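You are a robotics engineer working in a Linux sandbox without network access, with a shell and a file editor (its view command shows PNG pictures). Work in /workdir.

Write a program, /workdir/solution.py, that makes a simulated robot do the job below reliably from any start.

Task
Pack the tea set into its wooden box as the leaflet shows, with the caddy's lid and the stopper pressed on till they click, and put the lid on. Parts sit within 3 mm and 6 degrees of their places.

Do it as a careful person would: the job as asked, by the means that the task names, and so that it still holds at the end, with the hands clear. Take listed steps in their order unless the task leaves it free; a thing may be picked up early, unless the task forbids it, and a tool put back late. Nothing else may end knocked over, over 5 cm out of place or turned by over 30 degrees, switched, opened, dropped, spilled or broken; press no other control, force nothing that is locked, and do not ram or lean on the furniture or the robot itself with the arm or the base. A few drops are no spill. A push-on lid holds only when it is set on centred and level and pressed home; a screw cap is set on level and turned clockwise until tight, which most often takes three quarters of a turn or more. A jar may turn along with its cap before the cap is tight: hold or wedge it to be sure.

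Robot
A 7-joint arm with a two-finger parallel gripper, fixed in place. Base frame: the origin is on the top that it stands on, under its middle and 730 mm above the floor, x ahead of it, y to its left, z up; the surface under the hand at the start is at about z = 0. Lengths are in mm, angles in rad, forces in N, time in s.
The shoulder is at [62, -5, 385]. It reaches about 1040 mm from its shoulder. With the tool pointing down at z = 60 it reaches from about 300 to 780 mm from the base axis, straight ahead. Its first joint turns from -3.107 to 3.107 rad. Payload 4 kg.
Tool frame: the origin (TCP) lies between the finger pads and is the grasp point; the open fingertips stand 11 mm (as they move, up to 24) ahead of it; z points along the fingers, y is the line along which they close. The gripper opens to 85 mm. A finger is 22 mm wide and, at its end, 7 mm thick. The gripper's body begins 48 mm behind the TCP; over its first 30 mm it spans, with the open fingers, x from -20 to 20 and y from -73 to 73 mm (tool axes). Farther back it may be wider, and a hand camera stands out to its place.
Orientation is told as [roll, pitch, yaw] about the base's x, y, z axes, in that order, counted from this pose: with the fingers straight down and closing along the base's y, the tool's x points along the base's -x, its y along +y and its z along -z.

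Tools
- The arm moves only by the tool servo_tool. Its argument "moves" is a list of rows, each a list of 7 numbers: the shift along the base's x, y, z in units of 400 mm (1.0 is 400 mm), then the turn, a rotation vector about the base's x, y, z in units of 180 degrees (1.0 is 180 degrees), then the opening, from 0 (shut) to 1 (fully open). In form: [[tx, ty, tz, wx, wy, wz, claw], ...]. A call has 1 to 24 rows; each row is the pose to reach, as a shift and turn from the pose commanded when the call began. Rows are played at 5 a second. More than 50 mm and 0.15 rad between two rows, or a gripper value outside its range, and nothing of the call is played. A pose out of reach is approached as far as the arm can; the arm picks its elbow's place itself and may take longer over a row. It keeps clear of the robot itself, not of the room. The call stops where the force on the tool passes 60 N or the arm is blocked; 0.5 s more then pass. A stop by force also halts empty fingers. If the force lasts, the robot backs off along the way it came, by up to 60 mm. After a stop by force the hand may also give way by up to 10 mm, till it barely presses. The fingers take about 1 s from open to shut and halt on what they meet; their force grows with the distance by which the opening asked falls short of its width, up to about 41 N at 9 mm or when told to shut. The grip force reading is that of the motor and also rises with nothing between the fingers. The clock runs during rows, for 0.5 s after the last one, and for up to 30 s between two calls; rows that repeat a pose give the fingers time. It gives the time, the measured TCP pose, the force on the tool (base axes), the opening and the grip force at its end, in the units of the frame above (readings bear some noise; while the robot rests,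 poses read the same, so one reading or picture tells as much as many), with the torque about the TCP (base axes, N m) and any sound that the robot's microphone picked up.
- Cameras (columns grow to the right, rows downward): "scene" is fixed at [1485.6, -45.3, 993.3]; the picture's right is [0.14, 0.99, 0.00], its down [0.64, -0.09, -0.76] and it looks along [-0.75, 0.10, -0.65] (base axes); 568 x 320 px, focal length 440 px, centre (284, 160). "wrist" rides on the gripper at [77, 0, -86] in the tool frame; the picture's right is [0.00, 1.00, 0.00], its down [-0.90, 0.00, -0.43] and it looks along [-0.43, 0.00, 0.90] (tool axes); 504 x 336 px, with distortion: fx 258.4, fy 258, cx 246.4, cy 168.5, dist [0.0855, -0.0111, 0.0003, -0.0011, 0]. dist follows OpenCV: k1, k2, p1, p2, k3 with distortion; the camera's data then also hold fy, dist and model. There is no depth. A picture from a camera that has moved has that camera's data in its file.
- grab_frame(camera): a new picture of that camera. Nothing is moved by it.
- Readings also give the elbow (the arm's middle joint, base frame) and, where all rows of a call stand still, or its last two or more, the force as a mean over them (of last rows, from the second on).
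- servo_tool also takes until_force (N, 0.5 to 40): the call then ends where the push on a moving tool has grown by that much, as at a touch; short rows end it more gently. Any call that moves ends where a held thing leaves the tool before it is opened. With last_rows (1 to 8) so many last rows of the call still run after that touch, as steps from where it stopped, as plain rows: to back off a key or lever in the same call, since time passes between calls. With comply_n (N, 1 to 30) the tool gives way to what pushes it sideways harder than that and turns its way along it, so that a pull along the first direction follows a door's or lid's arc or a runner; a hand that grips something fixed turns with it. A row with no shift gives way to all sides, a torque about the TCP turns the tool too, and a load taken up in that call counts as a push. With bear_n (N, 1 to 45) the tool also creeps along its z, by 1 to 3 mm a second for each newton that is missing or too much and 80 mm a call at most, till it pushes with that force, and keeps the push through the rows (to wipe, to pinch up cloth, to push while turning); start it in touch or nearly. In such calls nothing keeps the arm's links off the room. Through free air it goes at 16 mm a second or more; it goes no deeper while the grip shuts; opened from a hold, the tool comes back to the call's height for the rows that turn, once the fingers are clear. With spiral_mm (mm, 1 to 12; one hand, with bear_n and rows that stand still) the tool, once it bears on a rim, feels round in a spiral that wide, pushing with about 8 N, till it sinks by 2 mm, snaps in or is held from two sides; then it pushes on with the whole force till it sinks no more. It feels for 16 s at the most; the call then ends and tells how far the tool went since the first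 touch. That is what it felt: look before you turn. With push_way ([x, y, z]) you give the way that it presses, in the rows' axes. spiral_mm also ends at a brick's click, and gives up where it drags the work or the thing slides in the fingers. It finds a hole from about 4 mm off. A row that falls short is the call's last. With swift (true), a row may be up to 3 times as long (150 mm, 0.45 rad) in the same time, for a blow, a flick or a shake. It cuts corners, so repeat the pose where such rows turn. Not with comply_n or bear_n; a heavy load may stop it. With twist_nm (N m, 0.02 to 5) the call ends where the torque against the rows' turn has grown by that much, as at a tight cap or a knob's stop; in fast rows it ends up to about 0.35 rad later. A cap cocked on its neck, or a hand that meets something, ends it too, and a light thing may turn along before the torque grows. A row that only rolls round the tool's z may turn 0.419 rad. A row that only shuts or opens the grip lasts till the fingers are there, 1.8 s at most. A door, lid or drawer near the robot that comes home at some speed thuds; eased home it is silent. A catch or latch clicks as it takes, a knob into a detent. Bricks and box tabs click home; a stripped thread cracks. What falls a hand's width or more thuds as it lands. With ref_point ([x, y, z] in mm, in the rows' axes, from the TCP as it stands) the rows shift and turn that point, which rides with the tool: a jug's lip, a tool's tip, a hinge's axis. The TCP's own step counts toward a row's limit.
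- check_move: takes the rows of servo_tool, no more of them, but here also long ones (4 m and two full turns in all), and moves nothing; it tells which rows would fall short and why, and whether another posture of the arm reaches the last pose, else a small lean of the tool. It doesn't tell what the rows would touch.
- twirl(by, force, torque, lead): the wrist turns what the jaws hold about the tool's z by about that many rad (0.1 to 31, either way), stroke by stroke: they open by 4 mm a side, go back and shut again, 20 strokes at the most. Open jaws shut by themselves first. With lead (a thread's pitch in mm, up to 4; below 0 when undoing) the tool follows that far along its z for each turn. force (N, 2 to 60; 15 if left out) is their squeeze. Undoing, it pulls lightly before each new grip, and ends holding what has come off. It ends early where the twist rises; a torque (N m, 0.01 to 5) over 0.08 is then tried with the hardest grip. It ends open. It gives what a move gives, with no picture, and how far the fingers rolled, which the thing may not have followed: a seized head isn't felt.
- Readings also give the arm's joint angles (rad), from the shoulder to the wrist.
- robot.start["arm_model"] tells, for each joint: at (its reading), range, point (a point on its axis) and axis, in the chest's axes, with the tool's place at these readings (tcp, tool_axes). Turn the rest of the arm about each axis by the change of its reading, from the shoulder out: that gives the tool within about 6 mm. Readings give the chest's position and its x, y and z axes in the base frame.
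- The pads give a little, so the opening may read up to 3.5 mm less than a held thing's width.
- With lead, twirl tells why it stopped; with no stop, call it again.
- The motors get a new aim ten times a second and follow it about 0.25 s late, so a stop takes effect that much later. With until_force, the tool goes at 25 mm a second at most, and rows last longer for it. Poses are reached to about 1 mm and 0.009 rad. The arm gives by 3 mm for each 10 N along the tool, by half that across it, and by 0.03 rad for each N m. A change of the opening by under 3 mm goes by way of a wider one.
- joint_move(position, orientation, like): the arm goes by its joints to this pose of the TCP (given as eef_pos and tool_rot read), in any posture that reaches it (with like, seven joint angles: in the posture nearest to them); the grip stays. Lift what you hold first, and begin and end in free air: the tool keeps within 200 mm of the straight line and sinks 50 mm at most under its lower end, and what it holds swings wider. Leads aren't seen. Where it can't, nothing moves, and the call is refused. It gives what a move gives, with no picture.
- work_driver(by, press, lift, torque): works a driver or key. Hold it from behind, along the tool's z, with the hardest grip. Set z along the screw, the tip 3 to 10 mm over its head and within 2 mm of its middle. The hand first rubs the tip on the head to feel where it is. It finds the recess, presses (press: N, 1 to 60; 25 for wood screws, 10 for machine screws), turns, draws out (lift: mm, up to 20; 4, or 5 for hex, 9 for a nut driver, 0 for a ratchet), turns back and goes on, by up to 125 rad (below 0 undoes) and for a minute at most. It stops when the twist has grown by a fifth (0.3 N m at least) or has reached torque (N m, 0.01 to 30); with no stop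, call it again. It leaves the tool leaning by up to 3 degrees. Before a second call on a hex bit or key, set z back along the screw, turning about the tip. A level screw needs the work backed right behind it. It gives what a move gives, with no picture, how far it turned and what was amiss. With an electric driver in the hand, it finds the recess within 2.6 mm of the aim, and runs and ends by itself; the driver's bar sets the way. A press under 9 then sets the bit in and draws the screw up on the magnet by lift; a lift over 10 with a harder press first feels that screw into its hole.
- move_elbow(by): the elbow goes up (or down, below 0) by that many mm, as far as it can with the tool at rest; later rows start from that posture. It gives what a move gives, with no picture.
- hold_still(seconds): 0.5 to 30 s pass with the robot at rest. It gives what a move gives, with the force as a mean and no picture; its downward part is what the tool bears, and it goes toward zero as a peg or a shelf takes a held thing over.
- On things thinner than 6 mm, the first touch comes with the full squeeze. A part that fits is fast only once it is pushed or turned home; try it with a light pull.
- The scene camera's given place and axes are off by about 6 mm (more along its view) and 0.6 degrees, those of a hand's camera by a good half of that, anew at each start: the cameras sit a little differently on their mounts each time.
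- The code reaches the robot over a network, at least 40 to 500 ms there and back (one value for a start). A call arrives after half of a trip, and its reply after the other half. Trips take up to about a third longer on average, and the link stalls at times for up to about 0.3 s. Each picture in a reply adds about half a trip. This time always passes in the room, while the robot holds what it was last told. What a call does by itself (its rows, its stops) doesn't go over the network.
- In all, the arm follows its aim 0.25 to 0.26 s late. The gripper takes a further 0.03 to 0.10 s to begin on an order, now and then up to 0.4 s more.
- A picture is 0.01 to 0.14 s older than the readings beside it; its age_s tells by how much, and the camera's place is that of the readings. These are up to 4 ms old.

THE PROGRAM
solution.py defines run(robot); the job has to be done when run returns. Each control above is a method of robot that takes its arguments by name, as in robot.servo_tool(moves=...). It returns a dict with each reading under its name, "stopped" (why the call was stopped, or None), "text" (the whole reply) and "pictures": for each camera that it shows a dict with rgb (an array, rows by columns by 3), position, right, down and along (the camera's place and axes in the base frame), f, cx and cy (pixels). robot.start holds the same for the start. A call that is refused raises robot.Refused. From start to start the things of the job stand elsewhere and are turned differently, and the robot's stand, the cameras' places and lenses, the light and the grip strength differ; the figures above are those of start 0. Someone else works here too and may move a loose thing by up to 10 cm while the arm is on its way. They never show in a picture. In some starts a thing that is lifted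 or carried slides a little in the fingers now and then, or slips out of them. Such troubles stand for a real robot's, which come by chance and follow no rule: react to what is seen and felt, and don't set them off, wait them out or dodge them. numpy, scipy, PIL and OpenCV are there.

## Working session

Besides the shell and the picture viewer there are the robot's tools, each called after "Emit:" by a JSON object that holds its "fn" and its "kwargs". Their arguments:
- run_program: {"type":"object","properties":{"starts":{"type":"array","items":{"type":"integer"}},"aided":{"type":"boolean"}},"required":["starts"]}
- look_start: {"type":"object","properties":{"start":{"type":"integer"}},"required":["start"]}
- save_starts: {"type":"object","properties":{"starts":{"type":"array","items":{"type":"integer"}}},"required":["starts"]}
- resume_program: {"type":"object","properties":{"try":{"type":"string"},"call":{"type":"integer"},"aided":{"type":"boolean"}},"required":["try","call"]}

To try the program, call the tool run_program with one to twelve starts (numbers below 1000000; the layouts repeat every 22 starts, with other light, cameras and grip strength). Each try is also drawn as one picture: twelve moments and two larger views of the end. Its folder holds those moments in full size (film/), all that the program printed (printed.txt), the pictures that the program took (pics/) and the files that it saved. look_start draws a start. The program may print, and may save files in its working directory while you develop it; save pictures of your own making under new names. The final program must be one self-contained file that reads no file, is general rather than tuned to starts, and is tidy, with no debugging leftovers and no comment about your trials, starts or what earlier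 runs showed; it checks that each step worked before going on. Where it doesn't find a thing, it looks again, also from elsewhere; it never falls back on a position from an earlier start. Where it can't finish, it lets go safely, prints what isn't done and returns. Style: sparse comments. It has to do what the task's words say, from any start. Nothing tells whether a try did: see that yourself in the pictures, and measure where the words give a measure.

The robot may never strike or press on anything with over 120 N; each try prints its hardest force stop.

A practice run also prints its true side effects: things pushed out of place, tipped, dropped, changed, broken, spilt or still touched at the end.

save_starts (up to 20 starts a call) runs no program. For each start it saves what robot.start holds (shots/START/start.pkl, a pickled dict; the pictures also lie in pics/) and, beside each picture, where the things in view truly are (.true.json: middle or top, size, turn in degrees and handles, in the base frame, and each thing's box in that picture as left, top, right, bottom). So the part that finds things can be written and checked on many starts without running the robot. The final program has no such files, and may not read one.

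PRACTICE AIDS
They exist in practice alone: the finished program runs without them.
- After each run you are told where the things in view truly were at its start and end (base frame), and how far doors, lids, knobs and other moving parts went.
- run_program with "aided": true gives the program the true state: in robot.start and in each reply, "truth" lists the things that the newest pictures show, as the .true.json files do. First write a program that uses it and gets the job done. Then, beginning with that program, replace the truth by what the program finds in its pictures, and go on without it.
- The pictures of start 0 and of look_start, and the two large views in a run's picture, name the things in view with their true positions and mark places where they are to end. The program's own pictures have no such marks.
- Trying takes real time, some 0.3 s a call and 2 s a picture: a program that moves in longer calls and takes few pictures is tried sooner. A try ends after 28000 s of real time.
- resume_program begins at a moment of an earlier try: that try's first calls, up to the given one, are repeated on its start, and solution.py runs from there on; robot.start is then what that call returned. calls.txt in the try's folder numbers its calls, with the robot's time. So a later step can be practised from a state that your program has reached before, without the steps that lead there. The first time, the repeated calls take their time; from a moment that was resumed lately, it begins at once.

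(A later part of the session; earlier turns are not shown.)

```bash
cd /workdir; cat src/d_find.py src/g_look.py
```

```text
# ---------------------------------------------------------------- finding things

# Log ratios red/green and blue/green, and log brightness, all against the table's; then their spreads.
COLOURS = {
    "table": ((0, 0, 0), (0.07, 0.07, 0.5)), "salmon": ((0.52, -0.18, 0), (0.12, 0.1, 0.4)),
    "tea": ((-0.08, -0.6, 0), (0.14, 0.25, 0.5)), "black": ((0.22, 0.04, -1.2), (0.13, 0.1, 0.5)),
    "white": ((0.16, 0.1, 0.45), (0.08, 0.08, 0.3)), "green": ((-0.22, -0.12, -0.35), (0.11, 0.1, 0.45)),
    "straw": ((0.28, -0.3, 0.2), (0.11, 0.14, 0.35)), "brown": ((0.6, -0.15, -1.3), (0.2, 0.15, 0.55)),
    "yellow": ((0.25, -0.8, 0.2), (0.13, 0.35, 0.4)), "purple": ((0.34, 0.42, -0.3), (0.12, 0.14, 0.6)),
    "pale": ((0.27, -0.1, 0.25), (0.08, 0.1, 0.35)), "wood": ((0.38, -0.2, 0.15), (0.12, 0.14, 0.35)),
    "red": ((0.9, 0.03, -0.5), (0.4, 0.13, 0.6)), "tines": ((0.3, -0.24, -0.45), (0.13, 0.12, 0.4)),
}


def table_hue(views):
    """The table is the greenest of the large surfaces."""
    seen = np.vstack([view.hues[view.clear > 0][::13] for view in views])
    seen = seen[(seen[:, 1] > -0.35) & (seen[:, 1] < 0.15) & (seen[:, 2] > 4.2)]
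    return np.median(seen[np.abs(seen[:, 0] - np.percentile(seen[:, 0], 12)) < 0.05], axis=0)


def area(a, b=None, border=None, x=0.0, y=0.0):
    """Points on a disc or rectangle; with a border (from, to), on a band that far outside it."""
    reach = max(a, b or 0) + (border[1] if border else 0)
    points = np.stack(np.meshgrid(*[np.linspace(-reach, reach, int(reach) * 2 + 1)] * 2), -1).reshape(-1, 2)
    outside = norm(points) - a if b is None else (np.abs(points) - (a, b)).max(1)
    low, high = border or (-np.inf, 0)
    points = points[(outside >= low) & (outside <= high)]
    return points[::len(points) // 6000 * 2 + 1] + (x, y)


def spot(colour, z, a, b=None, border=(6, 14), weight=1.0, **place):
    """A patch of colour that stands out from what is around it."""
    return [(colour, z, area(a, b, **place), weight), (colour, z, area(a, b, border, **place), -weight)]


def red_tray_marks(a, b):
    return spot("red", 10, a, b, weight=0.5) + [("red", 10, area(a, b, (-12, 0)), 0.5),
                                                ("table", 10, area(a, b, (-14, -2)), -0.5)]


# Each mark is a colour, a height over the foot, the points that it covers and a weight. The plainest things come first.
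MARKS = {
    BOX: spot("purple", 16, 112, 77, (10, 40)) + [("wood", 134, area(112, 77, (0, 8)), 0.6),
                                                  ("wood", 134, area(112, 77, (14, 26)), -0.6)],
    LEAFLET: [("white", z, area(205, 8, y=0.59 * z - 99), 0.4) for z in (15, 130, 250)]
    + [("table", 5, area(211, 97, (4, 24)), 0.6), ("table", 5, area(211, 97, (-24, -4)), -0.6)],
    LID: spot("wood", 13, 118, 83) + [("wood", 27, area(12), -0.3)],
    TRAY: spot("pale", 17, 109, 74),
    UTENSIL_TRAY: red_tray_marks(*UTENSIL_TRAY.half),
    LID_TRAY: red_tray_marks(*LID_TRAY.half),
    BOWL: spot("salmon", 43, 42, border=(14, 26)),
    CADDY: spot("tea", 41, 17),
    INCENSE: spot("yellow", 13, 17),
    GOURD: spot("green", 22, 18, border=(12, 20)),
    TUBE: spot("brown", 36, 17, border=(12, 20)),
    CADDY_LID: spot("black", 14, 23, border=(8, 15)),
    NAPKIN: spot("white", 47, 11, border=(12, 20)),
    SCOOP: spot("straw", 3, 78, 3, (4, 10)),
    WHISK: spot("straw", 83, 7, weight=0.5) + spot("tines", 18, 13, border=(10, 18), weight=0.7),
    STOPPER: spot("straw", 15, 7, border=(9, 17)),
}


class Chart:
    """Pictures laid onto level planes, where a colour stays in place only at its true height."""

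    def __init__(self, views, table, centre, reach, cell):
        self.views, self.table, self.cell, self.level = views, table, cell, centre[2]
        self.size = int(reach / cell / 4 + 1) * 8
        self.corner = np.array(centre[:2]) - (self.size - 1) / 2 * cell
        knots = (np.arange(self.size // 8) * 8 + 3.5) * cell
        self.knots = np.stack(np.meshgrid(knots, knots), -1) + self.corner

    def layer(self, colour, z):
        """How much each cell looks like the colour, over the pictures that show it."""
        mean, spread = np.array(COLOURS[colour], np.float32)
        mean, points = mean + self.table, np.dstack([self.knots, np.full(self.knots.shape[:2], self.level + z)])
        total = np.zeros((self.size, self.size, 2), np.float32)
        for view in self.views:
            likeness = np.exp(-0.5 * ((view.hues - mean) ** 2 @ spread ** -2))
            pixels = cv2.resize(view.project(points), (self.size, self.size))
            total += view.sample(pixels, np.dstack([likeness * view.clear, view.clear]).astype(np.float32))
        return total[..., 0] / (total[..., 1] + 0.4)

    def matches(self, shape, count):
        """The best (score, x, y, yaw) for the shape's marks."""
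        marks = MARKS[shape]
        layers = {key: self.layer(*key) for key in {mark[:2] for mark in marks}}
        half = int(max(norm(mark[2]).max() for mark in marks) / self.cell) + 2
        bins = (np.arange(2 * half + 2) - half - 0.5) * self.cell
        yaws = [0.0] if shape.spins else np.radians(np.arange(0, 360 if shape is LEAFLET else 180, 4))
        scores, best_yaw = np.full((self.size, self.size), -9.0), np.zeros((self.size, self.size))
        for yaw in yaws:
            kernels = dict.fromkeys(layers, 0.0)
            for colour, z, points, weight in marks:
                x, y = turn(z=yaw)[:2, :2] @ points.T
                kernels[colour, z] = kernels[colour, z] + np.histogram2d(y, x, (bins, bins))[0] * weight / len(x)
            score = sum(cv2.filter2D(layers[key], -1, kernels[key], borderType=cv2.BORDER_CONSTANT) for key in layers)
            best_yaw[score > scores] = yaw
            scores = np.maximum(scores, score)
        around = (int(2 * (shape.radius + 50) / self.cell),) * 2
        on_table = cv2.blur(sum(self.layer(colour, 0) for colour in ("table", "red", "purple")), around)
        scores *= np.clip(0.3 + 5 * on_table, 0, 1)
        found = []
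        for _ in range(count):
            row, column = np.unravel_index(np.argmax(scores), scores.shape)
            x, y = self.corner + self.cell * np.array([column, row])
            found.append((scores[row, column], x, y, best_yaw[row, column]))
            cv2.circle(scores, (int(column), int(row)), int(max(25, 0.6 * shape.radius) / self.cell), -9, -1)
        return found


def find(shape, views, table, centre, reach, rest):
    """The likeliest (merit, pose) of the shape around the centre, the best first; rest gives its foot's height."""
    chart = Chart(views, table, centre, reach, 6 if shape.radius > 90 else 3)
    span = 18 if shape is LEAFLET else 6
    found = []
    for score, x, y, yaw in chart.matches(shape, 4):
        if score < 0.08 or np.hypot(x, y) > 1050:
            continue
        for flip in (0, PI) if shape in (BOX, TRAY, SCOOP, LEAFLET) else (0,):
            pose = shift(x, y, rest(shape, np.array([x, y, 0]))) @ turn(z=yaw + flip)
            nearest = sorted(views, key=lambda view: norm(view.eye - pose[:3, 3]) / (view.share(shape, pose) + 0.01))
            pose, support = seek(nearest[:4], shape, pose, (span, span, 0, 0, 0, 0 if shape.spins else 0.04),
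                                 (5, 5, 0.5, 1e-3, 1e-3, 0.05), spacing=span / 3)
            found.append((score + support, pose))
    return sorted(found, key=lambda result: -result[0])


def stances(part, spot):
    """The ways in which a round part can rest at a spot: upright, on its side, or upside down."""
    return ([spot], [spot @ turn(z=yaw) @ part.lying for yaw in np.arange(18) * PI / 9],
            [spot @ shift(z=part.height) @ turn(y=PI)])


# ---------------------------------------------------------------- looking about

PATIENCE = 3000.0
STANDING = (3, 3, 0.01, 1e-3, 1e-3, 0.05)
LEANING = (4, 4, 5, 0.1, 0.1, 0.05)
# Rings of pictures round the base: how far out they aim, the hand's tilt, the camera's distance, the bearings.
SWEEPS = [[(330, 0.3, 460, range(-112, 81, 32)), (660, 0.55, 460, range(80, -101, -20))],
          [(280, 0.5, 540, range(-96, 81, 32)), (520, 0.1, 470, range(70, -111, -20)),
           (780, 0.8, 460, range(-90, 71, 20))]]


def loosened(views, shape, pose, support, close=False):
    """The pose with its support, or one at another height or lean if the pictures clearly prefer that.

    A small part's lean shows well only in close, slanting views.
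    """
    other, better = seek(views, shape, pose, (3, 3, 9, 0, 0, 0), LEANING, spacing=2.0)
    other, better = max((other, better), fit(views, shape, pose, LEANING, reaches=(8, 6, 4, 2.5, 1.5, 1.5)),
                        key=lambda result: result[1])
    log("  loosened", shape.name, pose[:3, 3], support, other[:3, 3], np.degrees(lean_of(other)), better)
    unclear = shape.radius < 40 and not close and lean_of(other) > 0.04
    return (other, better) if better > support + (0.22 if unclear else 0.12) else (pose, support)


def log(*words):
    pass


class Lookout:
    """Moves the hand about and keeps the scene up to date with what its camera sees."""

    def __init__(self, robot):
        self.arm = Arm(robot)
        self.scene = Scene()
        self.poses = self.scene.poses
        self.held = self.in_hand = self.fallen = self.table = None
        self.sweeps = 0

    def overdue(self):
        return self.arm.reading["time_s"] > PATIENCE

    def load(self):
        """The points of the hand and of what it holds, in the tool frame."""
        points = hand_points(max(self.arm.width, self.arm.opening))
        return np.vstack([points, apply(self.in_hand, self.held.points)]) if self.held else points

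    def rise(self, height):
        self.arm.follow(self.scene.way_up(self.arm.aim, max(height, self.arm.aim[2, 3]), self.load()), slowest=4)

    def travel(self, goal):
        arm = self.arm
        excess, path = self.scene.easiest_route(arm.aim, goal, arm.joints, self.load())
        log("route", excess, len(path or ()), arm.joints, postures(goal)[0])
        if excess < (1.1 if self.held else 0.8) and arm.can_follow(path) and arm.cruise(path):
            if self.held or strain(arm.joints) < strain(postures(goal)[0]) + 0.8:
                return
        self.travel_by_joints(goal)

    def travel_by_joints(self, goal):
        """Slower than a route, but it ends in the easiest posture, whatever the arm's is now."""
        log("by joints", self.arm.joints)
        up, line, down = self.scene.joint_route(self.arm.aim, goal, self.arm.joints, self.load())
        self.arm.follow(up, slowest=4)
        self.arm.move_by_joints(line)
        self.arm.follow(down)

    def unfold(self):
        """Brings the arm, high over the table, into the posture that the routes count on."""
        self.rise(390)
        bearing = np.clip(bearing_of(self.arm.aim[:3, 3]), -1.3, 1.3)
        self.travel_by_joints(shift(SHOULDER[0]) @ turn(z=bearing) @ shift(500, 0, 390) @ hand(0, 0.3))

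    def masked(self, view):
        return view.without([apply(view.tool @ self.in_hand, self.held.points)] if self.held else [])

    def views_from(self, poses):
        """Pictures from those of the poses that the hand gets to."""
        views = []
        for pose in poses:
            try:
                self.travel(pose)
            except Trouble:
                if self.held:
                    raise
                continue
            if not self.held and self.arm.opening < FULL_OPENING and pose[2, 3] > Box.RIM:
                self.arm.set_opening(FULL_OPENING)
            views.append(self.masked(self.arm.look()))
        if not views:
            raise Trouble("the hand gets to no place to look from")
        return views

    def views_of(self, shape, count=2, close=False):
        pose = self.poses[shape]
        target = apply(pose, 0.6 * shape.height * UP)
        distance = 150 if close else 220 + shape.radius * 0.7
        points = self.load() if self.held else hand_points(FULL_OPENING)
        return self.views_from(self.scene.vantages(target, distance, count, points, (shape,), close))

    def survey(self):
        """Looks over the whole table for the things whose places are not known."""
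        if self.overdue():
            raise Trouble("the search takes too long")
        poses = [within_reach(aimed_at(apply(shift(SHOULDER[0]) @ turn(z=bearing), np.array([out, 0, 0])),
                                       distance, bearing, tilt), 15)
                 for out, tilt, distance, bearings in SWEEPS[self.sweeps % 2] for bearing in np.radians(bearings)]
        views = self.views_from(poses)
        self.sweeps += 1
        if self.table is None:
            self.table = table_hue(views)
        for shape in MARKS:
            if shape not in self.poses:
                level = 0.0 if shape not in HOLDS else 2 + SCOOP_RESTS * (shape is SCOOP)
                pose = self.recognise(shape, views, np.array([350, 0, level]), 950)
                if pose is not None and shape is BOX and self.sweeps == 1:
                    pose, self.arm.camera_error, _ = calibrate(views, pose)
                if pose is not None:
                    self.scene.put(shape, pose)
            if shape in self.poses and not isinstance(shape, RedTray):
                views = [view.without([apply(self.poses[shape], shape.points)]) for view in views]
        if SCOOP in self.poses and UTENSIL_TRAY in self.poses:
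            if apply(inverse(self.poses[UTENSIL_TRAY]), self.poses[SCOOP][:3, 3])[1] < 0:
                self.poses[UTENSIL_TRAY] = self.poses[UTENSIL_TRAY] @ turn(z=PI)
        for part in HOLDS:
            self.lay_flat(part)

    def lay_flat(self, part):
        """Puts a part that is noted as upright at the height of what it stands on."""
        pose = self.poses.get(part)
        if pose is not None and lean_of(pose) < 0.01:
            self.poses[part] = raised(pose, self.scene.rest(part, pose[:3, 3]) - pose[2, 3])

    def recognise(self, shape, views, centre, reach, least=0.75):
        """The pose of the shape near the centre, where no other thing stands; None if it is not seen."""
        found = find(shape, views, self.table, centre, reach, self.scene.rest)
        log("  find", shape.name, [(round(m, 2), *p[:2, 3].round().tolist()) for m, p in found[:3]])
        for merit, pose in found:
            if merit < {LEAFLET: 0.95, LID_TRAY: 0.55}.get(shape, least):
                break
            if isinstance(shape, RedTray):
                free = not self.scene.floor(pose[:3, 3]) or self.scene.over(shape, pose[:3, 3])
            else:
                core = apply(pose, shape.points * 0.5 + (0, 0, shape.height / 4))
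                free = (shape is BOX or norm(pose[:2, 3] - centre[:2]) < 15
                        or self.scene.clearance(core, (shape, UTENSIL_TRAY, LID_TRAY, STAND)) > 0)
            turned = shape is BOX and self.scene.packed and abs(wrap(yaw_of(pose) - self.box_yaw())) > PI / 2
            if free and not turned:
                return pose
        return None

    def box_yaw(self):
        part, place = next(iter(self.scene.packed.items()))
        return yaw_of(self.poses[part] @ inverse(place))

    def locate(self, shape):
        """Finds the thing near where it was last or, failing that, anywhere; gives close views of it."""
        for attempt in range(7):
            if shape not in self.poses:
                self.survey()
                continue
            self.lay_flat(shape)
            last = self.poses[shape]
            views = self.views_of(shape, 2 + attempt % 2)
            least = 0.45 if shape in HOLDS and self.scene.over(BOX, last[:3, 3]) else 0.65
            if self.track(shape, views, least=least) < least:
                centre = np.append(last[:2, 3], self.scene.rest(shape, last[:3, 3]))
                pose = self.recognise(shape, views, centre, 130 + shape.radius, 0.45 if shape.spins else 0.75)
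                if pose is None:
                    del self.poses[shape]
                    continue
                self.scene.put(shape, pose)
            if norm(self.poses[shape][:2, 3] - last[:2, 3]) < 30:
                if self.sharpen(shape, views):
                    return views
                if attempt % 3 == 2:
                    del self.poses[shape]
        raise Trouble(f"the {shape.name} is nowhere to be seen")

    def sharpen(self, shape, views):
        """Works out how the thing stands; tells whether the pictures bear it out."""
        if shape not in HOLDS:
            return self.track(shape, views) > 0.4
        pose, support = fit(views, shape, self.poses[shape], STANDING)
        self.keep(views, shape, pose, "locate")
        if shape is not STOPPER:
            pose, support = loosened(views, shape, pose, support)
        if shape.spins and (shape in (STOPPER, self.fallen) or support < (0.75 if shape is BOWL else 0.55)):
            self.scene.put(shape, pose)
            pose, support = self.examine(shape)
        if support > 0.45:
            self.scene.put(shape, pose)
        return support > 0.45

    def examine(self, part):
        """Tells from slanting views which way up a round part is; most likely it rests on what is known to be there."""
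        views = self.views_of(part, 3, close=True)
        point = middle_of(part, self.poses[part])
        span, floor = 0.35 * part.height, self.scene.rest(part, point)
        resting = [max((seek(views, part, pose, (span, span, 0, 0, 0, 0.15 * (len(poses) > 1)),
                             (3, 3, 0.3, 0.01, 0.01, 0.15), shift(*point[:2]), spacing=2.5)
                        for pose in poses), key=lambda result: result[1])
                   for poses in stances(part, shift(*point[:2], floor))]
        log("  stances", [round(b[1], 2) for b in resting])
        loose = [loosened(views, part, pose, support, close=True) for pose, support in resting]
        loose = [(pose, support - 0.12) for pose, support in loose
                 if lowest_of(part, pose) > floor - 2 or self.scene.over(BOX, point)]
        best = max(resting + loose, key=lambda result: result[1] + 0.03 * (stance_of(result[0]) == 0))
        self.keep(views, part, best[0], "stance")
        return best

    def unpacked(self, shape, view):
        """The view with what is packed in the box or the inner tray masked."""
        return view.without([apply(self.poses[part], part.points) for part in self.scene.packed
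                             if shape in (BOX, TRAY) and self.poses[part][2, 3] > self.poses[shape][2, 3] + 1])

    def track(self, shape, views, span=6, least=0.4):
        """Corrects a pose that may be a little off, if the pictures bear it out; tells how well they do."""
        pose, views = self.poses[shape], [self.unpacked(shape, view) for view in views]
        new, support = seek(views, shape, pose, (span, span, 0, 0, 0, 0), STANDING)
        log("  track", shape.name, step_between(pose, new)[[0, 1, 2, 5]] * (1, 1, 1, 57.3), support)
        self.keep(views, shape, new, "track")
        if support >= least:
            self.scene.put(shape, new)
        return support

    def missing(self, views, point, without):
        """The loose things near the point that the pictures should show and do not."""
        gone = []
        for shape, pose in list(self.poses.items()):
            if shape is STAND or shape in without or shape in self.scene.packed:
                continue
            if shape.distance(apply(inverse(pose), point)) > 170 or max(v.share(shape, pose) for v in views) < 0.35:
                continue
            pose, _ = fit(views, shape, pose, STANDING)
            borne = []
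            for view in views:
                points, offsets, weights, _ = edge_evidence(view, shape, pose, 2.0)
                if len(points):
                    shown = ~self.scene.hidden(points, view.eye, (shape,))
                    borne += list(((weights > 0) & (np.abs(offsets) < 1.2))[shown])
            log("    near", shape.name, len(borne), np.mean(borne or [0]), step_between(self.poses[shape], pose)[:2])
            if len(borne) >= 30 and np.mean(borne) < 0.4:
                gone.append(shape)
            elif len(borne) >= 60 and np.mean(borne) > 0.7 and len(views) > 1 and shape.spins:
                self.scene.put(shape, pose)
        return gone

    def calibrate(self):
        """Finds how the camera sits on the hand, from the box's known shape."""
        for _ in range(3):
            views = self.locate(BOX)
            target = self.poses[BOX][:3, 3] + 70 * UP
            for headings in ((-105, -90, -75), (75, 90, 105)):
                views += self.views_from(self.scene.vantages(target, 270, 1, self.load(), (BOX,), headings=headings))
            box, error, support = calibrate(views, self.poses[BOX])
            log("calibrated", error[:3, 3], np.degrees(rotvec(error)), support)
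            if support > 0.85:
                self.scene.put(BOX, box)
                self.arm.camera_error = error
                return

    def keep(self, *what):
        pass
```

```bash
cd /workdir; cat src/h_pack.py; cat src/z_drop.py src/z_dev.py
```

```text
# ---------------------------------------------------------------- the job

# A part, the thing that it goes on, its place there, how deep it sinks in, and how far short of that it may first stop.
Step = namedtuple("Step", "part base place sinks short")


def well(part):
    return Step(part, BOX, (*Box.WELLS[part.name][:2], Box.FLOOR), Box.LINING - Box.FLOOR, 4.5)


STEPS = [well(BOWL), Step(CADDY, BOWL, (0, 0, 13), 5, 9.0), Step(CADDY_LID, CADDY, (0, 0, 34), 8, 5.0),
         well(NAPKIN), well(GOURD), Step(STOPPER, GOURD, (0, 0, 55), 8, 4.5),
         well(TUBE), Step(WHISK, TUBE, (0, 0, 4), 54, 20.0),
         Step(TRAY, BOX, (0, 0, Box.LEDGE), Box.RIM - Box.LEDGE, 8.0),
         Step(SCOOP, TRAY, (-0.5, InnerTray.RESTS, InnerTray.NOTCH), 4, 2.6),
         Step(INCENSE, TRAY, (0, InnerTray.RING, InnerTray.FLOOR), 4, 2.0),
         Step(LID, BOX, (0, 0, Box.RIM - BoxLid.PLUG), BoxLid.PLUG, 1.8)]
STEP_OF = {step.part: step for step in STEPS}
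CLICKING = (CADDY_LID, STOPPER)
# Parts with so much play in their places that the hand has to centre them.
LOOSE = (WHISK, SCOOP)
# How far the large parts may shift and swivel in the fingers, in the tool's axes: the range to search, the usual size.
LARGE = {BOWL: ((8, 0, 7, 0, 0.15, 0), (3, 1, 3, 0.03, 0.05, 0.01)),
         TRAY: ((0, 0, 8, 0, 0.05, 0), (3, 1, 3, 1e-3, 0.05, 3e-4)),
         LID: ((0, 0, 8, 0, 0.05, 0.1), (1.5, 1, 3, 1e-3, 0.03, 0.05))}
LARGEST_SLIDE = 3.5
PECKS = [(far * np.cos(angle * PI / 3), far * np.sin(angle * PI / 3))
         for far, angles in ((0, (0,)), (1.4, (0, 3, 1, 4, 2, 5)), (0, (0,)), (2.8, (0.5, 3.5, 1.5)), (0, (0,)),
                             (2.8, (4.5, 2.5, 5.5)), (0, (0,)))
         for angle in angles]


class Packer(Lookout):
    def __init__(self, robot):
        super().__init__(robot)
        self.grip = self.origin = self.mark = self.tray_yaw = None
        self.shunned, self.vouched = [], []
        self.slides = self.attempt = 0

    def place(self, step):
        """Where the part belongs, going by the box alone."""
        base = self.poses[BOX] if step.base is BOX else self.place(STEP_OF[step.base])
        return base @ shift(*step.place)

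    def goal(self, step):
        """The part's place, drawn toward where the thing that it goes on was seen."""
        place, base = self.place(step), self.poses[step.base]
        if not step.base.spins:
            return base @ shift(*step.place)
        return shift(*0.6 * (base[:2, 3] - place[:2, 3])) @ place

    def gripping(self):
        return 0.45 * HOLDS[self.held].width < self.arm.width < HOLDS[self.held].width + 4

    def in_fingers(self, view):
        pose, support = fit([view], self.held, view.tool @ self.in_hand, (3, 1, 2, 1e-3, 1e-3, 1e-3), view.tool)
        return (inverse(view.tool) @ pose)[:3, 3], support

    def watch(self):
        """A picture, which tells how a large part sits in the fingers now and whether a small one has slid."""
        view = self.arm.look()
        if not self.gripping():
            raise Trouble(f"the {self.held.name} slipped out")
        if self.held in LARGE:
            pose, support = seek([view], self.held, view.tool @ self.in_hand, *LARGE[self.held], view.tool)
            log("  watch", step_between(view.tool @ self.in_hand, pose) * (1, 1, 1, 57.3, 57.3, 57.3), support)
            slid = support < 0.5
            if not slid:
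                self.in_hand = inverse(view.tool) @ pose
        else:
            place, support = self.in_fingers(view)
            sight = unit(apply(self.in_hand, self.held.height * 0.7 * UP) - MOUNT[:3, 3])
            drift = norm(np.cross(place - self.mark[0], sight))
            log("  watch", place - self.mark[0], drift, support, self.mark[1], self.arm.width)
            slid = (drift > 2.0 and self.slides < 2) or support < 0.55 * self.mark[1]
        self.keep([view], self.held, view.tool @ self.in_hand, "hand")
        if slid and self.slides < 4:
            self.slides += 1
            raise Trouble(f"the {self.held.name} slid in the fingers")
        return view

    def approach(self, part, grip):
        """Brings the open fingers round the part, looking at it and its neighbours on the way down."""
        arm = self.arm
        self.rise(Box.RIM + 25)
        arm.opening = HOLDS[part].width + 2 * grip.gap
        self.travel(within_reach(backed_off(grip.start, 80, self.poses[part])))
        for height in (28, 0):
            view = arm.look()
            pose, support = fit([view], part, self.poses[part], STANDING)
            log("  seen", step_between(self.poses[part], pose)[:3], support)
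            self.keep([view], part, pose, "hover")
            shown = self.scene.hidden(apply(pose, part.points), view.eye, (part,)).mean() < 0.4
            if shown and (support < 0.35 or norm(step_between(self.poses[part], pose)[:2]) > 3.5):
                raise Trouble(f"the {part.name} is no longer where it was")
            self.check_neighbours(part, [view])
            goal = backed_off(grip.start, height, self.poses[part])
            if arm.feel(goal, 10 if height else 4):
                if not height and arm.pose[2, 3] < goal[2, 3] + 1.5:
                    return
                self.shunned.append(grip)
                raise Trouble(f"the hand touched something beside the {part.name}")
            arm.settle(goal, 0.8, tries=3)

    def check_neighbours(self, part, views):
        """Looks up the things around the part that have been moved."""
        for shape in self.missing(views, self.poses[part][:3, 3], [part] + self.vouched):
            self.vouched.append(shape)
            self.locate(shape)
            raise Trouble(f"the {shape.name} had to be found anew")

    def grasp(self, part, grip):
        arm = self.arm
        if grip.merit < -9:
            raise Trouble(f"the hand has no room to take the {part.name}")
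        log("grip", part.name, grip.merit, grip.gap, np.degrees([heading_of(grip.start), heading_of(grip.end), np.arccos(-grip.start[2, 2])]))
        self.grip = grip
        self.approach(part, grip)
        arm.set_opening(0)
        view = arm.look()
        pose, across = self.poses[part], view.tool[:3, 1]
        pose = shift(*across * (across @ (view.tool - grip.start)[:3, 3])) @ pose
        if part is BOWL:
            pose, _ = seek([view], part, pose, (14, 14, 0, 0, 0, 0), STANDING)
        elif not part.spins:
            pose, _ = fit([view], part, pose, STANDING)
        log("  gripped", arm.width, arm.reading["finger_force"], step_between(self.poses[part], pose)[[0, 1, 5]] * (1, 1, 57.3))
        self.keep([view], part, pose, "gripped")
        del self.poses[part]
        self.held, self.in_hand, self.origin = part, inverse(view.tool) @ pose, pose
        if not self.gripping():
            self.release(pose)
            raise Trouble(f"the fingers missed the {part.name}")
        self.mark = self.in_fingers(view)

    def pick(self, part, grip):
        self.grasp(part, grip)
        self.arm.follow([raised(self.arm.aim, 16)], slowest=4)
        self.watch()

    def hand_for(self, goal, like):
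        """The hand's pose that has the held part at the goal; a round part is spun to keep the hand like that."""
        pose = goal @ inverse(self.in_hand)
        if self.held.spins:
            towards = rotvec(inverse(goal) @ like @ self.in_hand)
            for _ in range(4):
                goal = goal @ turn(z=towards[2] if norm(towards) < 3 else 1.5)
                towards = rotvec(inverse(goal) @ like @ self.in_hand)
            pose = goal @ inverse(self.in_hand)
        return pose

    def release(self, pose):
        part, arm = self.held, self.arm
        arm.set_opening(max(arm.width, HOLDS[part].width) + 6)
        self.held = None
        self.scene.put(part, pose)
        arm.follow([raised(arm.aim, 12), within_reach(raised(arm.aim, 45), 2)], slowest=4)

    def set_down(self, goal, like):
        """Puts the held part down in the open."""
        target = self.hand_for(goal, like)
        away = step_between(self.arm.aim, target)
        if norm(away[:2]) > 8 or away[2] < -25 or norm(away[3:]) > 0.1:
            self.travel(within_reach(raised(target, 22), 2))
            self.arm.settle(raised(target, 22), 1.0, tries=2)
        self.arm.feel(raised(target, -6), 2)
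        self.release(goal)

    def set_aside(self, part, grip):
        self.pick(part, grip)
        self.set_down(grip.goal, grip.end)
        self.shunned = []
        self.locate(part)

    def set_upright(self, part):
        """Turns a part up by quarter turns, putting it down on the utensil tray in between."""
        for _ in range(5):
            stance = stance_of(self.poses[part])
            if stance == 0:
                return
            spots = self.scene.open_spots(part)
            grip = self.scene.choose_grip(part, spots, self.shunned) if stance == 1 else NO_GRIP
            if grip.merit < 1:
                lying = self.scene.choose_grip(part, self.scene.handy_lies(part, spots), self.shunned)
                grip = max(grip, lying, key=lambda grip: grip.merit)
            self.set_aside(part, grip)
        raise Trouble(f"the {part.name} does not stand up")

    def prepare(self, part, goals):
        """Gives a grip that takes the part to its place; a part that is hemmed in is first moved into the open.

        So is a stopper that did not go in, since only there it shows for sure which way up it is.
        """
        self.set_upright(part)
        self.fallen = None
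        grip = self.scene.choose_grip(part, goals, self.shunned)
        doubtful = part is STOPPER and self.scene.over(BOX, self.poses[part][:3, 3])
        if doubtful or (part.spins and grip.merit < -1.5):
            aside = self.scene.choose_grip(part, self.scene.open_spots(part), self.shunned)
            if doubtful or aside.merit > grip.merit + 1:
                self.set_aside(part, aside)
                self.set_upright(part)
                grip = self.scene.choose_grip(part, goals)
        return grip

    def hover(self, step, end):
        """Takes the part over its place, which is looked at anew; gives the hand's pose at the place."""
        end, sure = inverse(self.poses[BOX]) @ end, step.part in (TRAY, LID)
        for _ in range(4):
            goal, box = self.goal(step), self.poses[BOX]
            self.travel(within_reach(raised(self.hand_for(goal, box @ end), max(Box.RIM + 25 - goal[2, 3], 40))))
            view = self.masked(self.watch())
            if sure or self.box_stays(view):
                return self.hand_for(self.goal(step), self.poses[BOX] @ end)
            self.locate(BOX)
            sure = norm(step_between(box, self.poses[BOX])[:2]) < 2.5
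        raise Trouble("the box is not where it was")

    def box_stays(self, view):
        pose, support = fit([self.unpacked(BOX, view)], BOX, self.poses[BOX], STANDING)
        log("  box", step_between(self.poses[BOX], pose)[[0, 1, 5]] * (1, 1, 57.3), support)
        self.keep([view], BOX, pose, "box")
        if support < 0.7 or norm(step_between(self.poses[BOX], pose)[:2]) > 2.5:
            return False
        self.scene.put(BOX, pose)
        return True

    def seat(self, step, target):
        """Lowers the part until it bears; where it stops on an edge, tries beside that spot.

        A part that has slid down in the fingers stops short too, but clearly below the edge.
        """
        arm, clear = self.arm, step.sinks + 9
        arm.follow([raised(target, arm.aim[2, 3] - target[2, 3])])
        if arm.feel(raised(target, clear + 3), 12):
            raise Trouble(f"the {step.part.name} met something on the way down")
        edge = 0.0
        for number, offset in enumerate(PECKS):
            if number < 2 or step.part in LARGE:
                self.watch()
                target = self.hand_for(self.goal(step), target)
            aim = target @ shift(y=offset[0]) if step.part is SCOOP else shift(*offset) @ target
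            arm.settle(raised(aim, clear), 0.4, 0.005)
            if not arm.feel(raised(aim, -7), 2):
                break
            short = arm.pose[2, 3] - target[2, 3]
            log("  touch", np.round(offset, 1), step_between(target, arm.pose) * (1, 1, 1, 57.3, 57.3, 57.3), arm.clicked)
            edge = max(edge, short)
            if short < step.short or short < min(step.short + LARGEST_SLIDE, edge - 0.65 * step.sinks):
                if step.part in LOOSE and norm(step_between(aim, arm.pose)[:2]) > 1.1:
                    arm.settle(raised(aim, short + 1.5), 0.6, tries=3)
                    arm.feel(raised(arm.aim, -4), 2)
                    log("  trimmed", step_between(aim, arm.pose)[:3])
                return
            arm.follow([raised(arm.aim, max(2.0, clear - short))], slowest=4)
        raise Trouble(f"the {step.part.name} does not go into its place")

    def push(self, lowest):
        """Presses down bit by bit until a click, a firm stop or that height, then eases off."""
        arm = self.arm
        for _ in range(12):
            clicked = arm.clicked
            arm.play([raised(arm.aim, -1.5)] * 2)
            log("  push", arm.pose[2, 3] - lowest, arm.force, arm.clicked)
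            if clicked or arm.force[2] > 27 or not lowest < arm.pose[2, 3] < arm.aim[2, 3] + 12:
                break
        arm.play([arm.pose] * 2)

    def press_with_tips(self, part, like):
        """Presses the released part home with the shut fingertips."""
        arm = self.arm
        arm.set_opening(0)
        tips = apply(like, block_points((-11, -7, tip_ahead(0)), (11, 7, tip_ahead(0)), 11))
        top = apply(self.poses[part], part.height * UP)
        target = shift(*(top - tips[tips[:, 2] < tips[:, 2].min() + 1].mean(0))) @ like
        arm.settle(raised(target, 14), 1.0)
        arm.feel(raised(target, -5), 2)
        self.push(target[2, 3] - 5)
        arm.clicked |= self.attempt > 2 and abs(arm.pose[2, 3] - target[2, 3]) < 1.2
        arm.follow([raised(arm.aim, 40)], slowest=4)
        if not arm.clicked:
            raise Trouble(f"the {part.name} does not click home")

    def centre(self, step):
        """Slides the caddy by its lid to the middle of the bowl."""
        self.scene.put(step.base, self.goal(STEP_OF[step.base]))
        target = self.hand_for(self.goal(step), self.arm.aim)
        self.arm.settle(raised(target, self.arm.pose[2, 3] - target[2, 3]), 0.5)
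        self.release(self.goal(step))

    def sits(self, step):
        part = step.part
        off = step_between(self.place(step), self.poses[part])
        log("placed", part.name, off * (1, 1, 1, 57.3, 57.3, 57.3), self.arm.clicked)
        return (norm(off[:2]) < (3.0 if part is SCOOP else 2.6) and abs(off[2]) < 4.2
                and norm(off[3:5] if part.spins else off[3:]) < 0.09 and (self.arm.clicked or part not in CLICKING))

    def confirm(self, step):
        """Looks at the part in its place."""
        part = step.part
        views = self.views_of(part)
        if part is not LID and self.track(BOX, views) < 0.65:
            self.locate(BOX)
        self.scene.put(part, self.goal(step))
        support = self.track(part, views, 4)
        pose, support = loosened(views, part, self.poses[part], support)
        self.scene.put(part, pose)
        if support < 0.4 or not self.sits(step):
            raise Trouble(f"the {part.name} does not sit in its place")

    def orient_lid(self):
        """The lid looks alike both ways round; its front is taken to lie as the inner tray's did."""
        pose = self.poses[LID]
        front = yaw_of(self.poses[BOX]) if self.scene.over(BOX, pose[:3, 3]) else self.tray_yaw
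        if abs(wrap(yaw_of(pose) - front)) > PI / 2:
            self.poses[LID] = pose @ turn(z=PI)

    def pack(self, step):
        part, arm = step.part, self.arm
        self.check_neighbours(part, self.locate(part))
        if part is TRAY and self.tray_yaw is None:
            self.tray_yaw = yaw_of(self.poses[TRAY])
        if part is LID:
            self.orient_lid()
        if self.attempt and self.sits(step):
            return
        if part is CADDY_LID and arm.clicked and norm(step_between(self.place(step), self.poses[part])[:3]) < 12:
            self.grasp(part, self.scene.choose_grip(part, [self.poses[part]], self.shunned))
            self.centre(step)
            return self.confirm(step)
        goal = self.goal(step)
        grip = self.prepare(part, [goal, goal @ turn(z=PI)] if part is LID and self.attempt > 3 else [goal])
        self.pick(part, grip)
        if grip.goal is not goal:
            self.in_hand, self.origin = self.in_hand @ turn(z=PI), self.origin @ turn(z=PI)
        target = self.hover(step, grip.end)
        self.seat(step, target)
        if part in CLICKING:
            self.push(target[2, 3] - 3)
        if part is CADDY_LID and arm.clicked:
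            self.centre(step)
        else:
            self.release(self.goal(step))
        if part in CLICKING and not arm.clicked:
            self.press_with_tips(part, target)
        self.confirm(step)

    def let_go(self):
        """Puts back what the hand holds, or notes where it fell."""
        part, arm = self.held, self.arm
        if part is None:
            return
        goal = self.goal(STEP_OF[part])
        home = goal if part in CLICKING and arm.clicked else self.origin
        for _ in range(3):
            try:
                if self.held and self.gripping():
                    self.set_down(home, arm.aim if home is goal else home @ inverse(self.in_hand))
            except Trouble as trouble:
                print(f"While putting it back, {trouble}.")
        if self.held and self.gripping():
            arm.feel(raised(arm.aim, -arm.aim[2, 3]), 8)
            self.release(arm.aim @ self.in_hand)
        if self.held:
            pose, self.held, self.fallen = arm.aim @ self.in_hand, None, part
            below = [place[2, 3] for place in (home, goal) if norm((place - pose)[:2, 3]) < 15]
            self.scene.put(part, raised(pose, (below or [self.scene.rest(part, pose[:3, 3])])[0] - pose[2, 3]))

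    def run(self):
        self.unfold()
        self.survey()
        for _ in range(2):
            if not all(shape in self.poses for shape in MARKS if shape is not LID_TRAY):
                self.survey()
        self.calibrate()
        for step in STEPS:
            self.carry_out(step)

    def carry_out(self, step):
        """Tries a step several times; a trouble that comes again is met with another grip."""
        self.shunned, self.vouched, self.slides, self.arm.clicked = [], [], 0, False
        troubles = set()
        for self.attempt in range(8):
            self.grip = None
            try:
                if self.attempt or step.part in (TRAY, LID):
                    self.locate(BOX)
                self.pack(step)
            except Trouble as trouble:
                print(f"Trying again: {trouble}.")
                if self.grip and str(trouble) in troubles:
                    self.shunned.append(self.grip)
                troubles.add(str(trouble))
                self.let_go()
                if self.overdue():
                    break
            else:
                self.scene.packed[step.part] = inverse(self.poses[BOX]) @ self.poses[step.part]
                return
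        raise Trouble(f"the {step.part.name} could not be packed")


def run(robot):
    packer = Packer(robot)
    try:
        packer.run()
    except Trouble as trouble:
        print(f"Giving up: {trouble}.")
    try:
        packer.let_go()
        packer.rise(250)
    except Trouble as trouble:
        print(f"While drawing back, {trouble}.")
    left = [step.part.name for step in STEPS if step.part not in packer.scene.packed]
    print(f"Not done: {', '.join(left)}." if left else "The tea set is packed and the lid is on.")


DROPS = {CADDY: 1, CADDY_LID: 1, INCENSE: 1}
STEPS[:] = [s for s in STEPS if s.part in DROPS or s.part in (TRAY, BOWL)]
_prepare = Packer.prepare
def prepare(self, part, goals):
    if DROPS.get(part, 0) > 0:
        DROPS[part] -= 1
        arm = self.arm
        spot = self.scene.open_spots(part)[-1]
        lean = 75 if part is CADDY else 125
        poses = [raised(spot, 45) @ turn(z=yaw) @ turn(y=np.radians(88)) for yaw in np.arange(12) * PI / 6]
        grip = self.scene.choose_grip(part, poses)
        log("DROP grip", grip.merit)
        self.pick(part, grip)
        self.travel(within_reach(raised(self.hand_for(grip.goal, grip.end), 20), 2))
        now = arm.aim @ self.in_hand
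        axis = unit(np.cross(UP, now[:3, 2])); mid = middle_of(part, now)
        more = np.radians(lean) - lean_of(now)
        pose = shift(*mid) @ turn(*axis * more) @ shift(*-mid) @ arm.aim
        low = apply(pose, hand_points(HOLDS[part].width + 16))[:, 2].min()
        down = min(low - 16, lowest_of(part, pose @ self.in_hand) - 6)
        arm.follow([pose, raised(pose, -down)], slowest=4)
        log("DROP", part.name, lowest_of(part, arm.aim @ self.in_hand))
        arm.set_opening(arm.width + 16)
        arm.follow([within_reach(raised(arm.aim, 80), 3)])
        arm.set_opening(0)
        self.in_hand = inverse(arm.aim) @ shift(*mid[:2], 80)
        raise Trouble("TEST drop")
    return _prepare(self, part, goals)
Packer.prepare = prepare
_carry = Packer.carry_out
def carry_out(self, step):
    self.began = self.arm.reading["time_s"]
    if step.base is not BOX and step.base not in self.scene.packed:
        return
    try:
        _carry(self, step)
    except Trouble as t:
        print("FAILED", t)
        self.let_go()
Packer.carry_out = carry_out
Packer.overdue = lambda self: self.arm.reading["time_s"] > getattr(self, "began", 1e9) + 400


import pickle, traceback, sys, time
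np.set_printoptions(precision=2, suppress=True, linewidth=200)
NAMES = {BOX: "wooden tea set box", CADDY: "black lacquer caddy", NAPKIN: "blue and white napkin tube", TRAY: "pale inner tray",
         GOURD: "green sweets gourd", TUBE: "brown whisk tube", BOWL: "travel tea bowl", WHISK: "small bamboo whisk", SCOOP: "bamboo tea scoop",
         LID: "wooden box lid", INCENSE: "yellow incense case", CADDY_LID: "black caddy lid", STOPPER: "straw stopper",
         UTENSIL_TRAY: "red utensil tray", LEAFLET: "tea set leaflet", LID_TRAY: "red lid tray"}
KEPT = []
TRUTH = {}
def truth_poses(truth):
    T = {t["name"]: t for t in truth}
    return {s: shift(*T[n]["centre"][:2], T[n]["foot_top_z"][0]) @ turn(z=np.radians(T[n]["yaw"])) for s, n in NAMES.items() if n in T}
def keep(self, views, part, pose, tag):
    t = TRUTH.get(NAMES[part])
    for view in views:
        KEPT.append(dict(pic=view.picture, width=view.width, error=self.arm.camera_error, part=part.name, pose=pose, tag=tag, truth=dict(TRUTH), time=self.arm.reading["time_s"]))
    if t and tag in ("hand", "track", "stance") and part is not BOX:
        c = apply(pose, np.array([0, 0, part.height / 2]))
        log("      truth-est", np.array(t["centre"]) - c, "tilt", t["tilt"], round(np.degrees(lean_of(pose)), 1))
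Lookout.keep = keep
_init = View.__init__
def init(self, picture, *a):
    _init(self, picture, *a); self.picture = dict(picture)
View.__init__ = init
LIMIT = 2300
LOG = open("log.txt", "w")
class Spy:
    def __init__(self, robot): self.robot = robot; self.time = 0; self.calls = 0; self.q3 = 1000
    def __getattr__(self, name):
        f = getattr(self.robot, name)
        if name not in ("servo_tool", "grab_frame", "check_move", "joint_move", "move_elbow"): return f
        def call(**k):
            self.calls += 1
            try: r = f(**k)
            except self.robot.Refused as e:
                log("      REFUSED", name, str(e)[:200]); raise
            self.time = r.get("time_s", self.time)
            TRUTH.update({t["name"]: t for t in r.get("truth", [])})
            if "heard" in r["text"]: log("      HEARD", [l for l in r["text"].splitlines() if "heard" in l])
            if r.get("stopped") and "as was asked" not in r["stopped"]: log("      STOP", r["stopped"][:90], r.get("contact_force"), r.get("eef_pos"), r.get("joint angles"), r.get("elbow"))
            if "elbow" in r and self.calls > 3:
                self.q3 = min(self.q3, r["elbow"][2])
                if r["elbow"][2] < 480: log("      ELBOW", r["elbow"], r["joint angles"])
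            if self.time > LIMIT: raise RuntimeError("dev time limit")
            return r
        return call
_run, _print = run, print
def run(robot):
    global log, print
    import faulthandler
    faulthandler.dump_traceback_later(4500, exit=True)
    robot = Spy(robot)
    def log(*w): _print(f"[{robot.time:.0f} #{robot.calls}]", *[round(float(x), 2) if isinstance(x, float) else x for x in w], file=LOG, flush=True)
    def print(*w): log("PRINT", *w); _print(f"[{robot.time:.0f}]", *w)
    try:
        _run(robot)
    except Exception:
        traceback.print_exc(file=sys.stdout)
    log("cpu", time.process_time(), "lowest elbow", robot.q3)
    pickle.dump(KEPT, open("kept.pkl", "wb"))
```

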